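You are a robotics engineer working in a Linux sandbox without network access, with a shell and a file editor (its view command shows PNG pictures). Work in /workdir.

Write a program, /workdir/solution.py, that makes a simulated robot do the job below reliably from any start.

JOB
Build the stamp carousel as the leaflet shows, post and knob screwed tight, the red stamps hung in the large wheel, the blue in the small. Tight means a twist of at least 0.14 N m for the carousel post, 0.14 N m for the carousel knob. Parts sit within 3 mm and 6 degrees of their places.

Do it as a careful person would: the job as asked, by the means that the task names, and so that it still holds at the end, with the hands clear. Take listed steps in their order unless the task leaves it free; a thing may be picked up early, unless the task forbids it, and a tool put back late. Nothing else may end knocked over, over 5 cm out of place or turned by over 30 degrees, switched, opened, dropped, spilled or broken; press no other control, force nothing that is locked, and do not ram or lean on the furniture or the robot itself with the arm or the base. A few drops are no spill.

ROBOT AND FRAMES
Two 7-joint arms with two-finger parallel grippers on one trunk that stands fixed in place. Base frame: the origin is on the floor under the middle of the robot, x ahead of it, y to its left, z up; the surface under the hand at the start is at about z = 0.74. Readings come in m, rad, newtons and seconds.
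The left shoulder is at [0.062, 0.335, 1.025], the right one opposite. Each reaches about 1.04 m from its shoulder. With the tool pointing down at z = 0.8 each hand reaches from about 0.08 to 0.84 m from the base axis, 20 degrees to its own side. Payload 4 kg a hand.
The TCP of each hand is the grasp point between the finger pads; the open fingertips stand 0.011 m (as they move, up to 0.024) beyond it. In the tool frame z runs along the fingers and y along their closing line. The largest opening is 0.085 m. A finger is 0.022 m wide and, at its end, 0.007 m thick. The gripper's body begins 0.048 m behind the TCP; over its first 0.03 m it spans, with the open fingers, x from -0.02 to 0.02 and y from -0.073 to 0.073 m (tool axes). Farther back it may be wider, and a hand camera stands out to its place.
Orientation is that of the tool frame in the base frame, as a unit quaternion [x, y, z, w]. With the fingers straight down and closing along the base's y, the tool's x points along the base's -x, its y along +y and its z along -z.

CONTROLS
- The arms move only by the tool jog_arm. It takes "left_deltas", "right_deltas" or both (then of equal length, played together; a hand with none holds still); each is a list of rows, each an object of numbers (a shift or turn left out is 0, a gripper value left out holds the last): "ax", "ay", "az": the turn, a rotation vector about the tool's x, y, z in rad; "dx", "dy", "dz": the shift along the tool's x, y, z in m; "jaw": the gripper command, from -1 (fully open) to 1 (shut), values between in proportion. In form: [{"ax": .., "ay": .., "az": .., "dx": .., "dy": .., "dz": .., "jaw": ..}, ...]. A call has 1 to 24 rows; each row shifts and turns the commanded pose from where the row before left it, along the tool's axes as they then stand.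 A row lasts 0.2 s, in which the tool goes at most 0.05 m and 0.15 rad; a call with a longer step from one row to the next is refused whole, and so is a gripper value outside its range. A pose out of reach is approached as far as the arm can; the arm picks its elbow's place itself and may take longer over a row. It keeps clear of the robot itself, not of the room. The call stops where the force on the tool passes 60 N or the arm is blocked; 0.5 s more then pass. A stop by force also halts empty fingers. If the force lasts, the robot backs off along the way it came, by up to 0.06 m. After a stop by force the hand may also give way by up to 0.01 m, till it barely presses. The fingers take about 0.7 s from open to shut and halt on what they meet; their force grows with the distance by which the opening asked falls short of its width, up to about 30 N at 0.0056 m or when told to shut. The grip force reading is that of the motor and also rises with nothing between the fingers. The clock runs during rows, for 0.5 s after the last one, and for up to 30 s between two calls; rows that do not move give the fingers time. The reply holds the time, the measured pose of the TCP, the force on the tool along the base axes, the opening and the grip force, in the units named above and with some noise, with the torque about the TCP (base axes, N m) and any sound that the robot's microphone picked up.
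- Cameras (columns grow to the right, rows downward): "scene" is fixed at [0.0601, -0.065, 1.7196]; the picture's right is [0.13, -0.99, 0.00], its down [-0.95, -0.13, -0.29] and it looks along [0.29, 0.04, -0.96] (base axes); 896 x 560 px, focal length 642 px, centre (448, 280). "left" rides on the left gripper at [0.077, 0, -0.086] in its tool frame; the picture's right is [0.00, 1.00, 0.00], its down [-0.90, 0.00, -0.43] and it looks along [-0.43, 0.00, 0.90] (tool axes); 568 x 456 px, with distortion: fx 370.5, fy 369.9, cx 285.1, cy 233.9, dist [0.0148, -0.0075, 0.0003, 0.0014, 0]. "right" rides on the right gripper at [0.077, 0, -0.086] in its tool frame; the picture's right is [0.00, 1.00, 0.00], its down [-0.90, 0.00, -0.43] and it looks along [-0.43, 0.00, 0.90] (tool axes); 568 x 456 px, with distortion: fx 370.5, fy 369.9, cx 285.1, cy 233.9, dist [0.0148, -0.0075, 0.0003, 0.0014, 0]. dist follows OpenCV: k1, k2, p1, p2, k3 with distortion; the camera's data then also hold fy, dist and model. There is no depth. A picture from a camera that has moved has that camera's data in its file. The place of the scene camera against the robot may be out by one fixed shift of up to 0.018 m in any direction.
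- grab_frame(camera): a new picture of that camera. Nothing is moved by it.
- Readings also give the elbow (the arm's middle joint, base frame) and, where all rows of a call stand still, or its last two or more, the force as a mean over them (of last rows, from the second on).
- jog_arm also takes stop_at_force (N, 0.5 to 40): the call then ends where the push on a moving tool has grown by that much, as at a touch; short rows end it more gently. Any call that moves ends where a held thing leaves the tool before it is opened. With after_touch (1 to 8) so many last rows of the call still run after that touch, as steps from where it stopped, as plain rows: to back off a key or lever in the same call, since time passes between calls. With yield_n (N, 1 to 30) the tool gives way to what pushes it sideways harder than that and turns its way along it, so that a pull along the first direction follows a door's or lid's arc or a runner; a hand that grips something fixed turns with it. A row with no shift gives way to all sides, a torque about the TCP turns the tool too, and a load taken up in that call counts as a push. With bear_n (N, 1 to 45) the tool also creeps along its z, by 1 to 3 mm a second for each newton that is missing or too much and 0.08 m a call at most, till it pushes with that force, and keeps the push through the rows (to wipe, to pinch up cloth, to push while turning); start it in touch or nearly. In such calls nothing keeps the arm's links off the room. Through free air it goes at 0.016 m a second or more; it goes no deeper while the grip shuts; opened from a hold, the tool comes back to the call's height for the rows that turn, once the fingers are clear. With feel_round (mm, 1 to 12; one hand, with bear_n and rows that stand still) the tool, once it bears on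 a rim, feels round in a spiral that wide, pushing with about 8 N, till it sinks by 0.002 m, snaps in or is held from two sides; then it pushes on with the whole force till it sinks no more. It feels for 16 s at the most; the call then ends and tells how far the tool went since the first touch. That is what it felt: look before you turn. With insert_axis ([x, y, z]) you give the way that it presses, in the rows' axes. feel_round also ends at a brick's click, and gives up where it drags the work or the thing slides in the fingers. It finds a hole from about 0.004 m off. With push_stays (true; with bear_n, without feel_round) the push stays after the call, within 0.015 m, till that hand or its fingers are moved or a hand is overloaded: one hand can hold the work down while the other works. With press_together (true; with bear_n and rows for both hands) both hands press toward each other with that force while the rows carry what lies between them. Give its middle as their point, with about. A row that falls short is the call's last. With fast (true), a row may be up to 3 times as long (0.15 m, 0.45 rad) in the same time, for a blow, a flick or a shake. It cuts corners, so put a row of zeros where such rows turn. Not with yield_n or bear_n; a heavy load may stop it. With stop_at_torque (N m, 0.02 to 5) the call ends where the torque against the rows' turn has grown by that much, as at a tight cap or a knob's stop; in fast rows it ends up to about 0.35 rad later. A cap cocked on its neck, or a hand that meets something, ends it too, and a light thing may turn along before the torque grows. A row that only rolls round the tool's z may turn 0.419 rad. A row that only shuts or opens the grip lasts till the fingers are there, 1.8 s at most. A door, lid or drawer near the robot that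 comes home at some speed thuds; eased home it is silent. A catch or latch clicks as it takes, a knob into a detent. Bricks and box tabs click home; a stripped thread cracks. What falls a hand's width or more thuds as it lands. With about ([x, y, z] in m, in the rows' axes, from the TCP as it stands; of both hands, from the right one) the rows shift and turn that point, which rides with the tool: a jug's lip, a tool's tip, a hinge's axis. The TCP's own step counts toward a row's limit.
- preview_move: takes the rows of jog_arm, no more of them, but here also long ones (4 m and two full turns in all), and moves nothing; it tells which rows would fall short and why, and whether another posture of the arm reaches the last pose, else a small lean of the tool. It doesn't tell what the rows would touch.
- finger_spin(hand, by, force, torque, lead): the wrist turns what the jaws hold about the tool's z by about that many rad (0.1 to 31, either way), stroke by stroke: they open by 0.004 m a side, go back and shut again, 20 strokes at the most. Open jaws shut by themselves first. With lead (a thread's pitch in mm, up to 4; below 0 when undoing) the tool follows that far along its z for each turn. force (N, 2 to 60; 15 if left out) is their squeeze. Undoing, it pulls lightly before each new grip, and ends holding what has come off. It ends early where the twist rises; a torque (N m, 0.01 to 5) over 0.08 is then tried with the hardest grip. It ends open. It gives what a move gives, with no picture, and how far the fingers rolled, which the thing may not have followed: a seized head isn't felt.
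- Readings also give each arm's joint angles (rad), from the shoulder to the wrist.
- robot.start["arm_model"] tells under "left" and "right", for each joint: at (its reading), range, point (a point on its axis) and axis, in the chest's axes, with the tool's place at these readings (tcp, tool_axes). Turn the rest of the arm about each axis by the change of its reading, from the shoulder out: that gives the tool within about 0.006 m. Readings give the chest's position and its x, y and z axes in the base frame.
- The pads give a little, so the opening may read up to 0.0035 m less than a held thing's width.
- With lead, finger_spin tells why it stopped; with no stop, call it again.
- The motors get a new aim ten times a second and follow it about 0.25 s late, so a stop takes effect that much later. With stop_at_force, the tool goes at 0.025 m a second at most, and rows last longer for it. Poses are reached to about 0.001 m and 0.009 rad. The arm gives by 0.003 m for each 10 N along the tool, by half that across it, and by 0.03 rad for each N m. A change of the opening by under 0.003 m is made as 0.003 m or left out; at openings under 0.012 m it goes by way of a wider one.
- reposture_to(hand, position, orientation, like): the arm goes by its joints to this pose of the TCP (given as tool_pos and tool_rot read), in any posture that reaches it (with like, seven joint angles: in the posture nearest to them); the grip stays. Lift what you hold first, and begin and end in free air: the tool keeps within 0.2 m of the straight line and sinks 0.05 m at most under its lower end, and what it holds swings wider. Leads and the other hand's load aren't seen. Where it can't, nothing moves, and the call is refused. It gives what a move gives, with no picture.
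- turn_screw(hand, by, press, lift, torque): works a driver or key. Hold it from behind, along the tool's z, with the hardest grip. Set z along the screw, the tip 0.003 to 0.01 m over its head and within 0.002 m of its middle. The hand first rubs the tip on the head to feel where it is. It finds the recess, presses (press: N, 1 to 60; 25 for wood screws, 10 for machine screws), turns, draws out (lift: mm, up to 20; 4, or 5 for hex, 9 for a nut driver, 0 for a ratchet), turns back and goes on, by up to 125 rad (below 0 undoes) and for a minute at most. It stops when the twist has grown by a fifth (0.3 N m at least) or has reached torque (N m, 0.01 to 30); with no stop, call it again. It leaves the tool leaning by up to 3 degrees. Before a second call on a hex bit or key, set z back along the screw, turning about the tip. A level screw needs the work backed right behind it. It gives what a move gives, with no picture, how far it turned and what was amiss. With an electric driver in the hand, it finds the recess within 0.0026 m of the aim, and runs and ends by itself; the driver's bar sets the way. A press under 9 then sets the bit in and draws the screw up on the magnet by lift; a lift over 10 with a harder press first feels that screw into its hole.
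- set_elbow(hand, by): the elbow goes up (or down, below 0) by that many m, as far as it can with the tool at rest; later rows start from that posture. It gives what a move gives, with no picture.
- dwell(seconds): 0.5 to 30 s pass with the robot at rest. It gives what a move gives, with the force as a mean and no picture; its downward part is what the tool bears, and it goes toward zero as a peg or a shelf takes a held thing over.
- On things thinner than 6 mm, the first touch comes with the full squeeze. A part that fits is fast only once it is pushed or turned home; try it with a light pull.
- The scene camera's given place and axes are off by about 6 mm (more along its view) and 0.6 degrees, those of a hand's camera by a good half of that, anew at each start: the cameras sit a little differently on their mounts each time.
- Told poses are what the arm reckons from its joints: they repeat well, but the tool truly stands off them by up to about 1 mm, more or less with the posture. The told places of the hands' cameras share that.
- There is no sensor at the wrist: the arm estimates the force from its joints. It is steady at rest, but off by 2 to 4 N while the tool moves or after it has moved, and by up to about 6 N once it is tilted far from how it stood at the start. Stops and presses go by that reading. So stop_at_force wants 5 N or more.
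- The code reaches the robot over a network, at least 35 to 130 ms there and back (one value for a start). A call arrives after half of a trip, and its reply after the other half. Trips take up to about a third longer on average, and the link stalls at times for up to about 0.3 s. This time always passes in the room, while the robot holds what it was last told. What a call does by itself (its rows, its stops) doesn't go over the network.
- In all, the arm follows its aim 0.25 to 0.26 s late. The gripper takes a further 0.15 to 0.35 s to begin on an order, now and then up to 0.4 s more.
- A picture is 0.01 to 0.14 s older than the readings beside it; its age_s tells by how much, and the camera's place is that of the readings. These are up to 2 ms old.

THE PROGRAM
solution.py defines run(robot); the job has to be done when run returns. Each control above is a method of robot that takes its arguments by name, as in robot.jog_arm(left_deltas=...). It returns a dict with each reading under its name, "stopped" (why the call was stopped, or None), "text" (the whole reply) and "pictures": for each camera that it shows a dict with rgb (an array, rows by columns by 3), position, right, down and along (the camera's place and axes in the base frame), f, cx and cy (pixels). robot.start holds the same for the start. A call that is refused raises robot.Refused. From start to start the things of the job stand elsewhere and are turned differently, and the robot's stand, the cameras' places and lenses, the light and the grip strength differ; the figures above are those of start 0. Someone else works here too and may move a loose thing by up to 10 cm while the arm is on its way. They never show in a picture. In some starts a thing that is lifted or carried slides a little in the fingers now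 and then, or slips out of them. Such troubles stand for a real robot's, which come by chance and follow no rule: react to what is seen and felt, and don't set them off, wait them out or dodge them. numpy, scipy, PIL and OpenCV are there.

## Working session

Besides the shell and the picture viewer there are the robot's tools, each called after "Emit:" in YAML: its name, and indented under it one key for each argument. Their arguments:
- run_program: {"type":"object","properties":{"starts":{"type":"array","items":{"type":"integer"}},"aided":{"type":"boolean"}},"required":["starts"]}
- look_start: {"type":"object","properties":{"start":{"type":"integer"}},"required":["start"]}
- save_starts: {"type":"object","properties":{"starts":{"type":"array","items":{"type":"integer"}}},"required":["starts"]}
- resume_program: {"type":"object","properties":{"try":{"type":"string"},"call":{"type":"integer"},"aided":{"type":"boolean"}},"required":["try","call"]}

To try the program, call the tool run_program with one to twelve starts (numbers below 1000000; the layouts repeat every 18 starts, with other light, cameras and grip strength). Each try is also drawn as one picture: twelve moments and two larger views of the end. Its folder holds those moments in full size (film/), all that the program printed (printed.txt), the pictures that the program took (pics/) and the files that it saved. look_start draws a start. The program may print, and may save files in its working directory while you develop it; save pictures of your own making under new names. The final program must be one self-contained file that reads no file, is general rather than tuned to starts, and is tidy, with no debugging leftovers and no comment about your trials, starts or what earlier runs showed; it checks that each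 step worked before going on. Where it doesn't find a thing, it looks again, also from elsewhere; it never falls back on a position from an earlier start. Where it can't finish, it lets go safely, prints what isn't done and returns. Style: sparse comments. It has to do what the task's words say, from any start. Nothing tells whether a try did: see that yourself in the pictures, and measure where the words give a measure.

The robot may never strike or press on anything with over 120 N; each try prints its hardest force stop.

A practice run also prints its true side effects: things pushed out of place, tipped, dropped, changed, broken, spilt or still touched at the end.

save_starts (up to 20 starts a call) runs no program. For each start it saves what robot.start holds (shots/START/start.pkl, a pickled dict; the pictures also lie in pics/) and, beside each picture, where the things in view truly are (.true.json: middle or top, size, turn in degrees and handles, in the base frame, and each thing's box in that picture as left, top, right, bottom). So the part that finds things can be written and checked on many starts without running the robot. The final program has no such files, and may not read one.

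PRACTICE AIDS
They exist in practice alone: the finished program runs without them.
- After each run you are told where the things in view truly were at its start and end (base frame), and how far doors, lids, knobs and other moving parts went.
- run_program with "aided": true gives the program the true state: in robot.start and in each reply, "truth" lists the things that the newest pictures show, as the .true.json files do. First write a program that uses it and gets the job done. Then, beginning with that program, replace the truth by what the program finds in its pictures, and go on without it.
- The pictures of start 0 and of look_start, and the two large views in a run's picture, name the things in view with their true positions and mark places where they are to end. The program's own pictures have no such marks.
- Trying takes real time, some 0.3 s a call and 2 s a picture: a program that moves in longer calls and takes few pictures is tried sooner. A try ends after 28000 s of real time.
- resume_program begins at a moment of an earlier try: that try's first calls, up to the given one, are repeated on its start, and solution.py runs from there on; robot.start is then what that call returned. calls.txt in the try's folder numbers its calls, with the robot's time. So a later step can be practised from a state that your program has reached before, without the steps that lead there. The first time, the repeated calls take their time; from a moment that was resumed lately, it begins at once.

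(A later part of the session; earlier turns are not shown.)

```bash
cd /workdir && cat src/3_arm.py src/4_scene.py
```

```text
# ---------------------------------------------------------------- arms

TIP, PLAY = 0.024, 0.012  # the gripping fingertips beyond the TCP; what the fingers open by


class Mishap(Exception):
    """A step went wrong and may be tried again."""


def frame(pose):
    """Tool axes. At yaw 0 the camera is on the robot's side; a positive tilt lifts it."""
    return spin(pose[3]) @ turn([0, np.pi + pose[4], 0])


def pose_at(point, in_tool, yaw, tilt):
    """The pose that brings a point of the tool frame to a point of the room."""
    return np.r_[point - frame([0, 0, 0, yaw, tilt]) @ in_tool, yaw, tilt]


def raised(pose, by):
    return pose + [0, 0, by, 0, 0]


def level(pose, z):
    return raised(pose, z - pose[2])


def between(start, path, stride, swing):
    for goal in path:
        gap = goal - start
        count = int(np.ceil(max(np.linalg.norm(gap[:3]) / stride, np.hypot(*gap[3:]) / swing, 1)))
        yield from np.linspace(start, goal, count + 1)[1:]
        start = goal


def yaws_like(yaw, period):
    """All yaws that a wrist might have which equal the given one but for whole periods."""
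    return yaw % period + period * np.arange(-int(7 / period) - 1, int(7 / period) + 1)


def jaw(opening):
    return float(np.clip(1 - opening / 0.0425, -1, 1))


class Arm:
    WRIST, REACH = 0.31, 0.715

    def __init__(self, robot, side):
        self.robot, self.side, self.sign = robot, side, 1 if side == 'left' else -1
        self.shoulder = np.add(robot.start['chest position'], robot.start['arm_model'][side]['point'][1])
        self.home = np.array([0.38, 0.50 * self.sign, 1.08, 1.9 * self.sign, 0.0])
        self.held = self.hold = self.taken_at = None  # the part in the fingers, its pose in the tool frame, the hand's when it took it
        self.read(robot.start, resync=True)
        camera = robot.start['pictures'][side]
        axes = Rotation.from_matrix(np.array([camera[k] for k in ('right', 'down', 'along')])).as_matrix()
        self.mount, self.eye = ((camera['position'] - self.p) @ self.R, axes @ self.R), np.zeros(6)  # as told, and its error

    def read(self, reply, resync=False):
        self.p = np.array(reply[self.side + '_tool_pos'])
        self.R = Rotation.from_quat(reply[self.side + '_tool_rot']).as_matrix()
        self.opening = reply[self.side + '_opening']
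        self.reply = reply #DEV
        if resync:
            # The last joint tells which full turn the yaw is on.
            yaw = bearing(self.p - self.WRIST * self.R[:, 2] - self.shoulder) + self.sign * (np.pi - reply[self.side + '_joint angles'][6])
            yaw += wrap(bearing(self.R[:, 1]) - np.pi / 2 - yaw)
            self.pose, self.aim = np.r_[self.p, yaw, np.arctan2(self.R[2, 0], -self.R[2, 2])], self.R
        if self.held:
            self.take(self.held, self.hold)
        return reply

    @property
    def dropped(self):
        return self.held is not None and self.opening < 0.006

    def take(self, thing, hold):
        self.held, self.hold = thing, hold
        thing.o, thing.R = self.p + self.R @ hold.o, self.R @ hold.R

    def rows(self, poses):
        p, R, rows = self.pose[:3], self.aim, []
        for pose in poses:
            step = np.r_[(pose[:3] - p) @ R, Rotation.from_matrix(R.T @ frame(pose)).as_rotvec()]
            rows.append(dict(zip(('dx', 'dy', 'dz', 'ax', 'ay', 'az'), map(float, step))))
            p, R = pose[:3], frame(pose)
        return rows

    def send(self, rows, **options):
        return self.robot.jog_arm(**{self.side + '_deltas': rows}, **options)

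    def jog(self, poses, opening=None, **options):
        """Plays the poses; tells whether the hand got to the last."""
        rows = self.rows(poses)
        if opening is not None:
            rows[0]['jaw'] = jaw(opening)
        reply = self.read(self.send(rows, **options))
        self.pose, self.aim = poses[-1], frame(poses[-1])
        miss = np.linalg.norm(self.p - self.pose[:3])
        arrived = not reply['stopped'] and miss < 0.005 and np.abs(self.R - self.aim).max() < 0.04
        if 'left the tool' in (reply['stopped'] or ''):
            reply = self.robot.dwell(seconds=2)
        if not arrived or (miss > 0.002 and not options):
            log('      short', self.side, poses[-1], (self.p - self.pose[:3]) * 1000, reply[self.side + '_force'], (reply['stopped'] or '')[:75]) #DEV
            self.read(reply, resync=True)
        if self.dropped:
            raise Mishap('the %s slipped out of the fingers' % NAMES[self.held.kind])
        return arrived

    def move(self, *path, stride=0.045, opening=None, **options):
        poses = [pose for a, b in zip((self.pose, *path), path) for pose in (*between(a, [b], stride, 0.135), b)]
        return all(self.jog(poses[i:i + 24], opening, **options) for i in range(0, len(poses), 24))

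    def creep(self, *path, stride=0.005):
        return self.move(*path, stride=stride, stop_at_force=8)

    def can(self, *path):
        rows = self.rows(between(self.pose, path, 0.5, 1.2))
        try:
            return 'every row is in reach' in self.robot.preview_move(**{self.side + '_deltas': rows})
        except self.robot.Refused:
            return False

    def wrist(self, pose):
        return pose[:3] + self.WRIST * (np.cos(pose[4]) * UP + np.sin(pose[4]) * heading(pose[3])) - self.shoulder

    def stretch(self, pose):
        return abs(np.linalg.norm(self.wrist(pose)) - 0.485) / (self.REACH - 0.485)

    def strain(self, pose):
        """A rough measure of how hard the pose is to reach; above 1 it is not worth trying."""
        return max(self.stretch(pose), abs(self.sign * (pose[3] - bearing(self.wrist(pose))) - 3.0) / 2.9)

    def drawn_in(self, pose):
        """The pose, brought toward the shoulder as far as reaching it needs."""
        wrist = self.wrist(pose)
        excess = np.hypot(*wrist[:2]) - np.sqrt(self.REACH ** 2 - wrist[2] ** 2)
        return pose - np.r_[max(excess, 0) * unit(wrist[:2]), 0, 0, 0]

    def settle(self, pose):
        """Gets to the pose in spite of the joints' friction, by coming down on it anew."""
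        self.move(pose, stride=0.01)
        for _ in range(5):
            if apart(self.p, pose) < 0.4 * MM:
                break
            aim = self.pose + 0.7 * np.r_[pose[:2] - self.p[:2], 0, 0, 0]
            self.jog([raised(aim, 0.005), raised(aim, 0.005), aim])

    def feel(self, radius):
        """Bears down and feels round for a hole, then eases off sideways."""
        self.read(self.send([{}], bear_n=8, feel_round=radius), resync=True)
        log('   felt', self.p, self.reply[self.side + '_force']) #DEV
        self.read(self.send([{}] * 5, yield_n=3), resync=True)
        log('   eased', self.p, self.reply[self.side + '_force']) #DEV

    def twist(self, angle, torque, force=15):
        """Turns what is between the fingers; gives the angle rolled and whether the torque was reached."""
        reply = self.robot.finger_spin(hand=self.side, by=angle, force=force, torque=torque, lead=np.sign(angle) * PITCH)
        self.read(reply, resync=True)
        log('   spun', reply.get('fingers rolled'), reply.get('strokes'), self.p, self.opening, reply['stopped']) #DEV
        return abs(reply['fingers rolled']), 'twist' in (reply['stopped'] or '')

    def grip(self, opening):
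        self.read(self.send([{'jaw': jaw(opening)}]))

    def look(self):
        return View(self.robot.grab_frame(camera=self.side)['pictures'][self.side], self)


# ---------------------------------------------------------------- the scene

AROUND = [0.005 * heading(a) for a in circle(5)]


@functools.lru_cache
def hand_points(opening):
    """The gripper, camera and wrist as points in the tool frame."""
    body = MM * np.array([(-28, 28, -70, 70, -100, -70), (-60, -30, -22, 22, -122, -76), (58, 102, -19, 19, -118, -76),
                          (30, 80, -50, 50, -166, -136)])
    grids = [itertools.product(*(np.linspace(a, b, int(abs(b - a) / step) + 2) for a, b in box.reshape(3, 2)))
             for boxes, step in ((finger_boxes(opening), 0.007), (body, 0.012)) for box in boxes]
    wrist = [arc(42 if z > -240 else 58, z, circle(24))[:, :3] for z in range(-370, -90, 12)]
    return np.vstack([list(itertools.chain(*grids))] + wrist)


class Scene:
    def __init__(self, base):
        self.base, self.mat = base, Thing('mat', base.o + MAT_FROM_BASE)
        self.things, self.leaflet, self.lost_at = [base], None, None

    def loose(self, *kinds):
        return [t for t in self.things if t.loose and t.kind in (kinds or PARTS)]

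    def missing(self, kind):
        return PARTS[kind] - sum(t.kind == kind for t in self.things)

    @property
    def complete(self):
        return not any(map(self.missing, PARTS))

    def forget(self, thing):
        self.things.remove(thing)
        self.lost_at = thing.mark

    def without(self, *things):
        return solids([t for t in self.things if t not in things])

    def inset(self, points):
        """How far inside the mat's edge the points are."""
        return (MAT_HALF - abs((points - self.mat.o) @ self.mat.R)[..., :2]).min(-1)

    def floor(self, points):
        return self.mat.o[2] - MAT_THICKNESS * (self.inset(points) < 0)

    def leaflet_gap(self, points):
        if self.leaflet is None:
            return np.ones(np.shape(points)[:-1])
        local = (points - self.leaflet[0]) @ self.leaflet[1]
        return np.max([local[..., 2] * np.sin(LEAFLET_LEAN) - local[..., 0] * np.cos(LEAFLET_LEAN) - 0.002,
                       abs(local[..., 1]) - LEAFLET_WIDTH / 2 - 0.03, local[..., 2] - LEAFLET_TOP], 0)

    def gap(self, points, cylinders):
        """The least distance from the points to any thing, up to 3 cm."""
        origins, axes, sizes = cylinders
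        middle, reach = origins + axes * sizes[:, 1:].mean(1, keepdims=True), np.hypot(sizes[:, 0], sizes[:, 2] - sizes[:, 1])
        near = np.maximum(points.min(0) - middle, middle - points.max(0)).max(1) < reach + 0.03
        offset = points[:, None] - origins[near]
        height, (radius, bottom, top) = (offset * axes[near]).sum(2), sizes[near].T
        radial = np.sqrt(np.maximum((offset * offset).sum(2) - height ** 2, 0)) - radius
        distance = np.hypot(np.maximum(radial, 0), np.maximum(np.maximum(bottom - height, height - top), 0))
        return min(distance.min(initial=0.03), self.leaflet_gap(points).min())

    def gaps(self, poses, opening, hold=None, ignore=(), height=-0.002):
        """The clearance of a hand and what it holds, pose by pose; none if they are not that high over the floor."""
        shape, cylinders = hand_points(round(opening, 3)), self.without(*ignore)
        shape = shape if hold is None else np.vstack([shape, hold.points])
        for pose in poses:
            points = shape @ frame(pose).T + pose[:3]
            yield self.gap(points, cylinders) if (points[:, 2] - self.floor(points)).min() > height else 0.0

    def off_floor(self, pose):
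        """The pose, raised as far as the fingertips need to stay off the floor."""
        tips = pose[:3] + TIP * frame(pose)[:, 2]
        return raised(pose, max(0.0, self.floor(tips) + 0.0012 + 0.011 * abs(np.sin(pose[4])) - tips[2]))

    def find_leaflet(self, views):
        """Its lower edge is the straight line behind the mat where the wood ends."""
        cell, table = 0.002, self.mat.o[2] - MAT_THICKNESS
        corner = self.mat.o[:2] + [MAT_HALF[0] + 0.008, -0.45]
        plans = [view.plan('mat', table, corner, (0.16, 0.9), cell) for view in views]
        edge = sum(seen * np.tanh(np.gradient(cv2.GaussianBlur(flat, None, 1), axis=0) / 0.05) for flat, seen in plans)
        edge = (edge / (sum(seen for _, seen in plans) + 0.5)).astype(np.float32)
        lines = []
        for slope in np.arange(-0.3, 0.3, 0.005):
            shear = np.array([[1, 0, 0], [slope, 1, -slope * edge.shape[1] / 2]])
            line = cv2.warpAffine(edge, shear, edge.shape[::-1], flags=cv2.INTER_LINEAR | cv2.WARP_INVERSE_MAP)
            line = cv2.blur(line, (int(LEAFLET_WIDTH / cell), 1), borderType=cv2.BORDER_CONSTANT)
            i, j = np.unravel_index(line.argmax(), line.shape)
            lines.append((line[i, j], i + slope * (j - edge.shape[1] / 2), j, slope))
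        score, i, j, slope = max(lines)
        if score > 0.2:
            self.leaflet = np.r_[corner + cell * np.array([i, j]), table], spin(-np.arctan(slope))

    def guesses(self, kind, view, spot, tilts):
        """The resting poses that would show the part at this spot of the view."""
        for tilt, ground in itertools.product(tilts, self.mat.o[2] - np.array([0, MAT_THICKNESS])):
            yaws = circle(8) / WHEELS[kind][2] if kind in WHEELS else circle(16 if 0 < tilt < 180 else 1)
            for yaw, rest in itertools.product(yaws, (0, PEG_HEIGHT) if kind == 'washer' else (0,)):
                thing = Thing(kind, np.zeros(3), spin(yaw) @ turn([0, np.radians(tilt), 0]))
                z = ground + rest - thing.bottom + thing.mark[2]
                thing.o = view.C + (spot - view.C) * (z - view.C[2]) / (spot[2] - view.C[2]) - thing.mark
                if abs(self.floor(thing.o) - ground) < MM or abs(self.inset(thing.o)) < 0.006:
                    yield thing

    def identify(self, kind, view, spot, views):
        """The best pose for a part seen at this spot, upright or else tipped."""
        others, views = self.without(), nearest_views(views, spot, 5)

        def best(guesses, count, freedom):
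            ranked = sorted(guesses, key=lambda t: -support(match(t, views[:3], others, 3)))
            return [fit(t, views, others, freedom, (5, 3, 1.5)) for t in ranked[:count]]
        fits = best(self.guesses(kind, view, spot, [0]), 2, standing(kind))
        if max((t.support for t in fits), default=0) < 0.6:
            tipped = best(self.guesses(kind, view, spot, LYING.get(kind, [0] * (kind in WHEELS))), 4, TIPPED)
            fits += [t for t in tipped if t.tilt > 0.04 and -0.004 < t.bottom - self.floor(t.o) < 0.011]
        return max(fits, key=lambda t: t.support - 0.08 * (t.tilt > 0.01), default=None)

    def overlaps(self, thing, others):
        size = CYLINDERS[thing.kind][0, 0]
        return any(np.linalg.norm(t.mark - thing.mark) < 0.7 * (size + CYLINDERS[t.kind][0, 0]) for t in others if t.kind != 'peg')

    def detect(self, views, least=0.45):
        """Looks for the parts that are not accounted for."""
        for kind in filter(self.missing, PARTS):
            spots = sorted(((*spot, view) for view in views for spot in round_spots(view, kind, self.mat.o[2])), key=lambda s: -s[0])
            found, tried = [], []
            for _, spot, view in spots:
                known = solids([t for t in self.things + found if t.kind != 'peg'])
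                behind = spot + (spot - view.C) * (spot[2] - TABLE) / (view.C[2] - spot[2])
                if (self.inset(spot) < -0.25 or self.leaflet_gap(spot) < 0 or any(apart(spot, s) < 0.004 for s in tried)
                        or hidden(behind[None], view.C, *known, MM).any()):
                    continue
                tried.append(spot)
                thing = self.identify(kind, view, spot, views)
                log('   try', kind, round(_, 2), spot, thing and (thing.o, round(np.degrees(thing.tilt)), round(float(thing.support), 2), round(float(thing.shown), 1))) #DEV
                if thing and thing.support > least and self.leaflet_gap(thing.mark) > 0.002 and not self.overlaps(thing, self.things):
                    rivals = [t for t in found if self.overlaps(thing, [t])]
                    found = [t for t in found if t not in rivals] + [max(rivals + [thing], key=lambda t: t.support)]
                if len(tried) - len(found) > 6 or sum(t.support > 0.6 for t in found) >= self.missing(kind):
                    break
            self.things += sorted(found, key=lambda t: -t.support)[:self.missing(kind)]

    def refresh(self, views):
        """Follows loose parts that have shifted and forgets those that are gone; tells whether all are still there."""
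        count = len(self.things)
        for thing in self.loose():
            near, others = nearest_views(views, thing.mark, 3), self.without(thing)
            matches = match(thing, near, others, 2.5)
            if sum(m.shown for m in matches) > 0.7 and support(matches) < 0.4:
                seen = refit(thing, near, others, AROUND)
                log('   refresh', thing.kind, thing.o, (seen.o - thing.o) * 1000, round(support(matches), 2), round(seen.support, 2), round(seen.shown, 2)) #DEV
                if seen.support > 0.55:
                    thing.o, thing.R = seen.o, seen.R
                elif seen.support < 0.33:
                    self.forget(thing)
        return len(self.things) == count
```

```bash
cd /workdir && cat src/5_job.py
```

```text
# ---------------------------------------------------------------- handling

class Unfinished(Exception):
    """The job cannot be carried on."""


# Where the fingertips come on the upright part, and its width there (mm).
GRIPS = {'washer': (-3, 28), 'large': (7, 30), 'small': (7, 30), 'red': (46, 22), 'blue': (46, 22), 'post': (49, 25), 'knob': (17, 30)}
PAD = np.array([0, 0, TIP - 0.007])
KEEP_CLEAR, ORBIT = 0.102, 0.13  # radii round the spindle: where no loose part may be, and where parts are carried
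# Poses of the left hand for pictures, from the base: over the table, over the spindle, and farther out.
SURVEY = np.array([(-0.05, 0.25, 1.06, 1.4, 0), (-0.17, 0.14, 1.06, 0.6, 0), (0.02, 0.08, 1.06, 0.4, 0),
                   (0, 0, 0.95, 0.4, 0), (0, 0, 0.99, 2.4, 0), (0, 0, 0.97, 4.4, 0)])
OUTSKIRTS = np.array([(-0.12, 0.42, 1.04, 1.6, 0), (0.06, 0.36, 1.04, 0.8, 0), (0.08, 0.16, 0.98, 0.6, 0),
                      (-0.04, 0.13, 0.92, 4.4, 0), (-0.15, 0.03, 0.92, 3.0, 0), (-0.2, 0.22, 0.98, 2.4, 0)])


def lean(hold):
    """The tool's tilt at which the held part is upright."""
    return np.arctan2(hold.axis[0], -hold.axis[2])


class Hands:
    """Looks for parts, picks them up and sets them down."""

    def __init__(self, robot):
        self.robot, self.scene = robot, None
        self.arms = [Arm(robot, 'left'), Arm(robot, 'right')]
        self.arm, self.tried = self.arms[0], []

    def other(self, arm):
        return self.arms[arm is self.arms[0]]

    def orbit(self, start, goal):
        """Waypoints that bring a part up to the carousel and round it, so that it is lifted late and never passes over it."""
        centre = self.scene.base.o
        begin = bearing(start[:3] - centre)
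        sweep = wrap(bearing(goal[:3] - centre) - begin) * (apart(goal, centre) > 0.03)
        lead_in = abs(apart(start, centre) - ORBIT) + MM
        return [np.r_[(centre + ORBIT * heading(begin + share * sweep))[:2], 0,
                      start[3:] + (goal - start)[3:] * (lead_in + share * ORBIT * abs(sweep)) / (lead_in + ORBIT * abs(sweep))]
                for share in np.linspace(0, 1, int(abs(sweep) / 0.5) + 2)]

    def routes(self, arm, goal, opening=None):
        """Yields the lowest clear ways to the goal: up, across and down."""
        def gaps(poses):
            return self.scene.gaps(poses, opening or arm.opening, arm.held and arm.hold, [arm.held], height=0.01)

        def margin(pose):
            return min(0.012, *(0.7 * gap + 0.3 * apart(pose, end) + 0.03 * abs(pose - end)[3:].sum() for end, gap in ends))
        ends = list(zip((arm.pose, goal), gaps([arm.pose, goal])))
        inbound = arm.held and apart(goal, self.scene.base.o) < ORBIT and apart(arm.pose, self.scene.base.o) > KEEP_CLEAR
        for detour in [self.orbit(arm.pose, goal), []] if inbound else [[]]:
            low = [arm.pose] + detour
            for z in np.arange(arm.pose[2] if detour else max(arm.pose[2], goal[2]), 1.16, 0.015):
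                path = [arm.drawn_in(level(p, z)) for p in low] + [arm.drawn_in(level(p, max(z, goal[2]))) for p in (low[-1], goal)] + [goal]
                path = [b for a, b in zip([arm.pose] + path, path) if np.abs(a - b).max() > 1e-6] or [goal]
                poses = list(between(arm.pose, path, 0.01, 0.15))
                if ends[1][1] > MM and all(gap >= margin(pose) for pose, gap in zip(poses, gaps(poses))):
                    yield path
                    break

    def use(self, arm):
        """Gets the other hand out of the way."""
        self.arm = arm
        self.park(self.other(arm))

    def park(self, arm):
        if np.abs(arm.pose - arm.home).max() > 0.02:
            over = [arm.drawn_in(level(arm.pose, max(1.05, arm.pose[2]))), arm.home]
            arm.move(*(next(self.routes(arm, arm.home), over) if self.scene else over))

    def travel(self, arm, goal, then=(), opening=None):
        """Goes to the goal if it can go on from there as given; tells whether it went."""
        self.use(arm)
        for path in self.routes(arm, goal, opening):
            if arm.can(*path, *then):
                if not arm.move(*path, stride=0.02 if arm.held else 0.045, opening=opening):
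                    raise Mishap('the %s hand was stopped on its way' % arm.side)
                return True
            log('   cannot', arm.side, goal, len(path)) #DEV
        log('   no way', arm.side, goal) #DEV
        return False

    def views_from(self, arm, poses):
        views = []
        for pose in poses:
            while min(self.scene.gaps([arm.drawn_in(pose)], 0.085)) < 0.025 and pose[2] < 1.12:
                pose = raised(pose, 0.02)
            if self.travel(arm, arm.drawn_in(pose), opening=0.085):
                views.append(arm.look())
        return views

    def views_over(self, arm, poses):
        poses = np.r_[self.scene.base.o[:2], 0, 0, 0] + poses * [1, arm.sign, 1, arm.sign, 1]
        lowest = max(t.top for t in self.scene.things) + 0.05
        return self.views_from(arm, [level(pose, max(pose[2], lowest)) for pose in poses])

    def views_round(self, point, height, spread):
        """Pictures of a place from three sides."""
        arm = min(self.arms, key=lambda a: np.linalg.norm(point - a.shoulder) - 0.15 * (a is self.arm))
        yaw = bearing(point - arm.shoulder) + arm.sign * 1.0
        return self.views_from(arm, [np.r_[(point + spread * heading(yaw + a))[:2], height, yaw, 0] for a in (np.pi, 1.6, -1.6)])

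    def find_base(self):
        ground = TABLE + MAT_THICKNESS
        for (x, y), arm in itertools.product(((0.38, 0.05), (0.30, 0.25), (0.50, 0.20)), self.arms):
            self.use(arm)
            arm.move(np.array([x, y * arm.sign, 1.10, 0.3 * arm.sign, 0]))
            view = arm.look()
            spots = sorted(round_spots(view, 'base', ground), key=lambda s: -s[0])[:4]
            fits = [fit(Thing('base', np.r_[p[:2], ground]), [view], solids([]), standing('base'), (8, 4, 2)) for _, p in spots]
            best = max(fits, key=lambda t: t.support, default=None)
            log('base', [(t.o, round(float(t.support), 2)) for t in fits]) #DEV
            if best and best.support > 0.35:
                return best
        raise Unfinished('the carousel base was not found')

    def survey(self):
        scene = self.scene = Scene(self.find_base())
        views = {}
        for arm in self.arms:
            views[arm] = self.views_over(arm, SURVEY)
            calibrate(arm, views[arm], [scene.base, scene.mat], (12, 8, 5, 3, 2))
            log('first', arm.side, scene.base.o * 1000) #DEV
        every = [view for arm in self.arms for view in views[arm]]
        scene.find_leaflet(every)
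        scene.detect(every)
        for arm in self.arms:
            calibrate(arm, views[arm], [scene.mat] + scene.things, (3, 2, 1.5))
            log('eye', arm.side, arm.eye * 1000, 'base', scene.base.o * 1000) #DEV
        if not scene.complete:
            self.search()
        for thing in scene.loose('washer', 'post'):
            if thing.tilt < 0.1 and (thing.kind == 'post' or thing.o[2] > scene.floor(thing.o) + PEG_HEIGHT / 2):
                scene.things.append(Thing('cup' if thing.kind == 'post' else 'peg', np.r_[thing.o[:2], scene.floor(thing.o)]))
        for t in scene.loose(): log('  ', t.kind, t.o, round(np.degrees(t.tilt)), round(t.support, 2)) #DEV

    def examine(self, views, least):
        self.scene.refresh(views)
        self.scene.detect(views, least)

    def search(self):
        """Looks round the place where a part was lost, then farther and farther afield, till none is missing."""
        place, self.scene.lost_at, views = self.scene.lost_at, None, []
        rounds = [] if place is None else [functools.partial(self.views_round, place, 1.0, 0.07)]
        rounds += [functools.partial(self.views_over, arm, poses) for poses in (SURVEY, OUTSKIRTS) for arm in (self.arm, self.other(self.arm))]
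        for k, pictures in enumerate(rounds):
            log('search', k, [k for k in PARTS if self.scene.missing(k)], place) #DEV
            views += pictures()
            self.examine(views, 0.56 if k < 2 else 0.47)
            if self.scene.complete:
                break
        self.scene.lost_at = None

    def inspect(self, thing):
        """Measures a tipped part anew, close up."""
        views = self.views_round(thing.mark, 0.88, 0.05)
        self.scene.forget(thing)
        self.scene.detect(views)
        found = min(self.scene.loose(thing.kind), key=lambda t: apart(t.mark, thing.mark), default=None)
        if found is None or apart(found.mark, thing.mark) > 0.02:
            raise Mishap('the %s is not where it was' % NAMES[thing.kind])
        log('inspected', found.kind, found.o, found.axis, np.degrees(found.tilt), found.support) #DEV
        return found

    def grasps(self, arm, thing, tilts):
        """Yields the reachable ways to take the part: pose and width."""
        tips, width = MM * np.array(GRIPS[thing.kind])
        if thing.tilt < 0.25:
            places, yaws = [(tips + TIP - PAD[2], width)], yaws_like(0, np.pi / 12)
        else:
            places, yaws = [(MARKS[thing.kind], width)], yaws_like(bearing(thing.axis), np.pi)
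            places += [(0.008, 2 * thing.radius)] * (thing.kind in ('red', 'blue'))
        for (height, width), yaw, tilt in itertools.product(places, yaws, tilts):
            pose = self.scene.off_floor(pose_at(thing.at(height), PAD - [0.006 * np.sin(tilt), 0, 0], yaw, tilt))
            if arm.strain(pose) < 1:
                yield pose, width

    def room(self, pose, opening, hold=None, ignore=(), way=UP):
        """The clearance on the last stretch to the pose."""
        least, stretch = 1.0, (pose + np.r_[back * way, 0, 0] for back in (0, 0.015, 0.03, 0.05, 0.07, 0.1))
        for gap in self.scene.gaps(stretch, opening, hold, ignore):
            least = min(least, gap)
            if least < 0.002:
                break
        return least

    def tries(self, pose):
        """How often a hand has been there, so that what failed is not simply repeated."""
        return sum((abs(pose - old) < [0.006, 0.006, 0.006, 0.1, 0.1]).all() for old in self.tried)

    def pick(self, thing, options):
        """Grips the part by the best of the options (cost, arm, pose, width) that has room; returns the arm or None."""
        ranked = []
        for cost, arm, pose, width in options:
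            room = self.room(pose, width + PLAY, ignore=[thing])
            if room > 0.002:
                ranked.append((cost - 800 * min(room, 0.008) + 5 * self.tries(pose), arm, pose, width))
        for _, arm, pose, width in sorted(ranked, key=lambda o: o[0])[:30]:
            hover = level(pose, max(thing.top + 0.015, self.scene.mat.o[2] + 0.07) + TIP)
            if self.travel(arm, hover, then=[pose], opening=width + PLAY):
                log('pick', thing.kind, arm.side, pose, 'room', round(self.room(pose, width + PLAY, ignore=[thing]), 4), len(ranked)) #DEV
                self.tried.append(pose)
                self.close_on(arm, thing, pose + self.sight(arm, thing, 0.007), width)
                return arm
        return None

    def sight(self, arm, thing, leeway):
        """Checks in a new picture that the part and its neighbours are still there; returns how far it has shifted."""
        before, views = thing.mark, [arm.look()]
        seen = refit(thing, views, self.scene.without(thing), AROUND)
        log('   sight', (seen.mark - before) * 1000, round(seen.support, 2), round(seen.shown, 2)) #DEV
        if seen.support < 0.38:
            self.scene.forget(thing)
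            raise Mishap('the %s is not where it was' % NAMES[thing.kind])
        thing.o, thing.R = seen.o, seen.R
        if not self.scene.refresh(views) or apart(seen.mark, before) > leeway:
            raise Mishap('things have moved')
        return np.r_[seen.mark - before, 0, 0]

    def close_on(self, arm, thing, pose, width):
        if not arm.creep(level(pose, arm.pose[2]), pose):
            self.scene.forget(thing)
            raise Mishap('the fingers met something on the way down')
        self.sight(arm, thing, 0.004 if thing.tilt < 0.25 else 0.007)
        arm.grip(0)
        if abs(arm.opening - width) > 0.004:
            log('   grip', arm.opening) #DEV
            arm.grip(width + PLAY)
            self.scene.forget(thing)
            raise Mishap('the %s was not gripped' % NAMES[thing.kind])
        # The pads centre the part and square its axis.
        hold = thing.seen_from(arm.p, arm.R)
        hold.shift(np.r_[0, -hold.mark[1], 0, np.cross(hold.axis, unit(hold.axis * [1, 0, 1]))], hold.mark)
        arm.take(thing, hold)
        arm.taken_at = arm.pose
        seen = fit(thing, [arm.look()], self.scene.without(thing), slack(xy=0.001), (3, 2, 1))
        log('   grip', arm.opening, hold.o * 1000, (seen.o - thing.o) @ arm.R * 1000, round(seen.support, 2)) #DEV
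        if seen.support > 0.4:
            arm.take(thing, seen.seen_from(arm.p, arm.R))

    def lift(self, arm):
        if not arm.move(raised(arm.pose, 0.03), stride=0.01):
            raise Mishap('the %s could not be lifted' % NAMES[arm.held.kind])

    def check_hold(self, arm, view):
        """Measures how the part sits in the fingers now: as before, slid down, or else turned."""
        thing, others, (x, y, _), still = arm.held, self.scene.without(arm.held), arm.R.T, np.zeros(3)
        fits = []
        for doubt, slid, along, across, tilt in ((0, 0, 0, 0.3, 0), (0.07, 0, 3, 0.2, 0), (0.07, 5, 3, 0.2, 0), (0.07, 10, 3, 0.2, 0),
                                                 (0.07, 16, 3, 0.2, 0), (0.14, 0, 3, 1, 0.06), (0.14, 5, 3, 1, 0.06)):
            freedom = np.array([np.r_[across * MM * x, still], np.r_[0.4 * MM * y, still], np.r_[along * MM * UP, still],
                                np.r_[still, tilt * y], np.r_[still, 0.03 * thing.axis * (thing.kind in WHEELS)]]).T
            seen = fit(Thing(thing.kind, thing.o - slid * MM * UP, thing.R), [view], others, freedom, (4, 2, 1), arm.p + arm.R @ PAD)
            fits.append((seen.support - doubt, seen))
        seen = max(fits, key=lambda f: f[0])[1]
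        hold = seen.seen_from(arm.p, arm.R)
        log('   hold', (hold.o - arm.hold.o) * 1000, round(lean(hold) - lean(arm.hold), 3), np.array([f[1].support for f in fits]).round(2), round(seen.shown, 2)) #DEV
        if seen.support > 0.35:
            arm.take(thing, hold)
        else:
            arm.jog([arm.pose] * 3)  # notices if it is gone

    def release(self, arm):
        """Opens the fingers and lifts them clear of the part."""
        thing, arm.held = arm.held, None
        arm.grip(arm.opening + PLAY - 0.002)
        arm.move(level(arm.pose, max(arm.pose[2] + 0.04, thing.top + 0.02 + TIP)), stride=0.015)

    def landings(self, arm, tilt, taker, margin):
        """Yields poses with that much room which put the held part on the mat at that tool tilt, the handiest first."""
        scene, hold, options, axes = self.scene, arm.hold, [], frame([0, 0, 0, 0, tilt])
        model = Thing(hold.kind, axes @ hold.o, axes @ hold.R)
        middle = (model.points.min(0) + model.points.max(0)) / 2
        size, height = np.hypot(*(model.points - middle)[:, :2].T).max(), middle[2] - model.bottom
        cylinders, upright = scene.without(arm.held), model.tilt < 0.25
        for cell in itertools.product(np.arange(-0.12, 0.13, 0.02), np.arange(-0.26, 0.27, 0.02), [0]):
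            spot = scene.mat.place(np.array(cell))
            spare, awkward = apart(spot, scene.base.o) - KEEP_CLEAR - size, taker.stretch(np.r_[spot + 0.08 * UP, 0, 0])
            if (scene.inset(spot) < min(size, 0.04) + margin or (upright and spare < 2 * margin) or awkward > 0.9
                    or scene.gap(spot[None] + 0.005 * UP, cylinders) < min(hold.radius + margin, 0.03)):
                continue
            free = min(spare + 0.01, scene.gap(spot + arc(size / MM + 10, 10, circle(24))[:, :3], cylinders))
            cost = 2 * apart(spot, arm.pose) + awkward ** 2 - 30 * free + 8 * max(0.0, -cell[0] - 0.03)  # away from the table's edge
            for yaw in yaws_like(0, np.pi / 6):
                pose = scene.off_floor(pose_at(spot + height * UP, middle @ axes, yaw, tilt))
                if arm.strain(pose) < 0.9:
                    options.append((cost + 0.15 * abs(yaw - arm.pose[3]) + arm.strain(pose) ** 2, pose))
        for _, pose in sorted(options, key=lambda o: o[0]):
            again = scene.off_floor(pose_at(pose[:3] + frame(pose) @ hold.mark, PAD, pose[3], 0.8 * np.sign(model.axis[0])))
            if (self.room(pose, 0.04, hold, [arm.held]) > margin
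                    and (upright or (arm.strain(again) < 0.9 and self.room(again, 0.04, ignore=[arm.held]) > margin))):
                yield pose

    def tilts_to_rest(self, hold):
        """The tool tilts that stand the held part up, or else lay it on its side."""
        sides = [lean(hold) + k * np.radians(LYING[hold.kind][0]) for k in (-1, 1) if hold.kind in LYING]
        return [tilt for tilt in [lean(hold)] + sorted(wrap(np.array(sides)), key=abs) if abs(tilt) < 1.0]

    def set_down(self, arm, taker=None):
        """Puts the held part on a free spot that the taker reaches, upright if it can be, or else back where it was."""
        thing, scene = arm.held, self.scene
        spots = [itertools.islice(self.landings(arm, tilt, taker or arm, margin), 10)
                 for tilt in self.tilts_to_rest(arm.hold) for margin in (0.01, 0.005)]
        pose = next((p for p in itertools.chain(*spots, [arm.taken_at]) if self.travel(arm, raised(p, 0.03), then=[p])), None)
        if pose is None:
            raise Mishap('there is no free spot for the %s' % NAMES[thing.kind])
        spot, upright = thing.o, thing.tilt < 0.25
        self.check_hold(arm, arm.look())
        if upright and thing.tilt > 0.02:
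            arm.move(pose_at(spot, arm.hold.o, pose[3], np.clip(lean(arm.hold), pose[4] - 0.25, pose[4] + 0.25)))
        rest = scene.off_floor(raised(arm.pose, scene.floor(thing.o) - thing.bottom))
        if arm.creep(raised(rest, 0.004)):
            arm.creep(rest, stride=0.0015)
        log('set down', thing.kind, arm.side, arm.pose, thing.o, np.degrees(thing.tilt)) #DEV
        self.release(arm)
        thing.R = spin(thing.yaw) if upright else thing.R
        thing.o = thing.o + (scene.floor(thing.o) - thing.bottom) * UP
        self.sight(arm, thing, 0.015)

    def lies_free(self, thing):
        """Whether nothing of the carousel is above the part."""
        roofs = solids([t for t in self.scene.things if not t.loose and t.bottom > thing.bottom + 0.02])
        return all(self.scene.gap(thing.points + up * UP, roofs) > MM for up in np.arange(0.01, 0.1, 0.006) if thing.top + up > 0.78)

    def drag(self, thing):
        """Pinches a part from the side and draws it away from the carousel; tells whether a hand got at it."""
        scene, options = self.scene, []
        outward, middle = bearing(thing.mark - scene.base.o), thing.points.mean(0)
        for arm, swing, tilt, point in itertools.product(self.arms, np.arange(-4, 5) * 0.3, (0.5, 0.75, 1.0, 1.2), (thing.mark, middle)):
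            for yaw in yaws_like(outward + swing, 2 * np.pi):
                pose = scene.off_floor(pose_at(point, PAD, yaw, tilt))
                x, y, z = thing.seen_from(pose[:3], frame(pose)).points.T
                y = y[(abs(x) < 0.013) & (z < TIP + 0.002)]
                if len(y) > 5 and 0.015 < np.ptp(y) < 0.085 - PLAY and arm.strain(pose) < 1:
                    pose[:3] += frame(pose)[:, 1] * (y.min() + y.max()) / 2
                    room = self.room(pose, np.ptp(y) + PLAY, ignore=[thing], way=-frame(pose)[:, 2])
                    options.append((tilt + abs(swing) + arm.strain(pose) + self.tries(pose) - 200 * min(room, 0.008), room, arm, pose, np.ptp(y) + PLAY))
        for _, room, arm, pose, opening in sorted((o for o in options if o[1] > 0.002), key=lambda o: o[0])[:20]:
            away = pose + np.r_[0.06 * heading(pose[3]) + 0.003 * UP, 0, 0]
            if self.travel(arm, pose - np.r_[0.07 * frame(pose)[:, 2], 0, 0], then=[pose, away], opening=opening):
                log('drag', thing.kind, arm.side, pose, opening, room) #DEV
                start = arm.pose
                self.tried.append(pose)
                if arm.creep(pose):
                    arm.grip(0)
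                    arm.creep(raised(pose, 0.003), away)
                    arm.creep(raised(arm.pose, -0.003))
                    arm.grip(opening)
                thing.o = thing.o + (arm.pose - pose)[:3] * [1, 1, 0]
                arm.creep(arm.pose + start - pose)
                scene.forget(thing)
                self.search()
                return True
        return False

    def shift(self, thing, taker=None):
        """Moves a part to a free spot, upright or at least so that it can be stood up next; tells whether a hand got at it."""
        thing = self.inspect(thing) if thing.tilt > 0.25 else thing
        options = []
        for arm in self.arms if self.lies_free(thing) else []:
            for pose, width in self.grasps(arm, thing, np.arange(-5, 6) * 0.2 if thing.tilt > 0.25 else (0, 0.3, -0.3, 0.6, -0.6)):
                hold = thing.seen_from(pose[:3], frame(pose))
                rests = self.tilts_to_rest(hold)
                by_mark = np.linalg.norm(hold.mark - PAD) < 0.02 or thing.tilt < 0.25
                if rests and (by_mark or rests[0] != lean(hold)):
                    cost = 2 * max(abs(pose[4]), abs(rests[0])) + 3 * (rests[0] != lean(hold)) + arm.strain(pose) ** 2
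                    options.append((cost + 0.1 * abs(pose[3] - arm.pose[3]) + 0.3 * (arm is not self.arm), arm, pose, width))
        arm = self.pick(thing, options)
        if arm is None:
            return apart(thing.mark, self.scene.base.o) < ORBIT and self.drag(thing)
        self.lift(arm)
        self.set_down(arm, taker)
        return True

    def move_aside(self, thing, taker=None):
        if not self.shift(thing, taker):
            raise Mishap('no hand can get at the %s' % NAMES[thing.kind])

    def fetch(self, arm, thing, yaw):
        """Grips an upright part from straight above, or else makes that possible; tells whether it is held."""
        options = [(abs(pose[3] - yaw) + abs(pose[3] - arm.pose[3]) + 3 * arm.strain(pose) ** 2, arm, pose, width)
                   for pose, width in self.grasps(arm, thing, [0])]
        if thing.tilt < 0.25 and self.pick(thing, options):
            return True
        self.move_aside(thing, arm)
        return False

    def recover(self):
        """Brings the working hand back to a safe, empty state."""
        arm = self.arm
        if arm.dropped:
            self.scene.forget(arm.held)
            arm.held = None
        elif arm.pose[2] < 1.08:
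            arm.creep(arm.drawn_in(raised(arm.pose, 0.06)))
        if arm.held:
            self.set_down(arm)

    def leave(self):
        for _ in range(3):
            with contextlib.suppress(Mishap, self.robot.Refused):
                if self.arm.held:
                    self.recover()
                self.park(self.arm)
                self.park(self.other(self.arm))
                return
```

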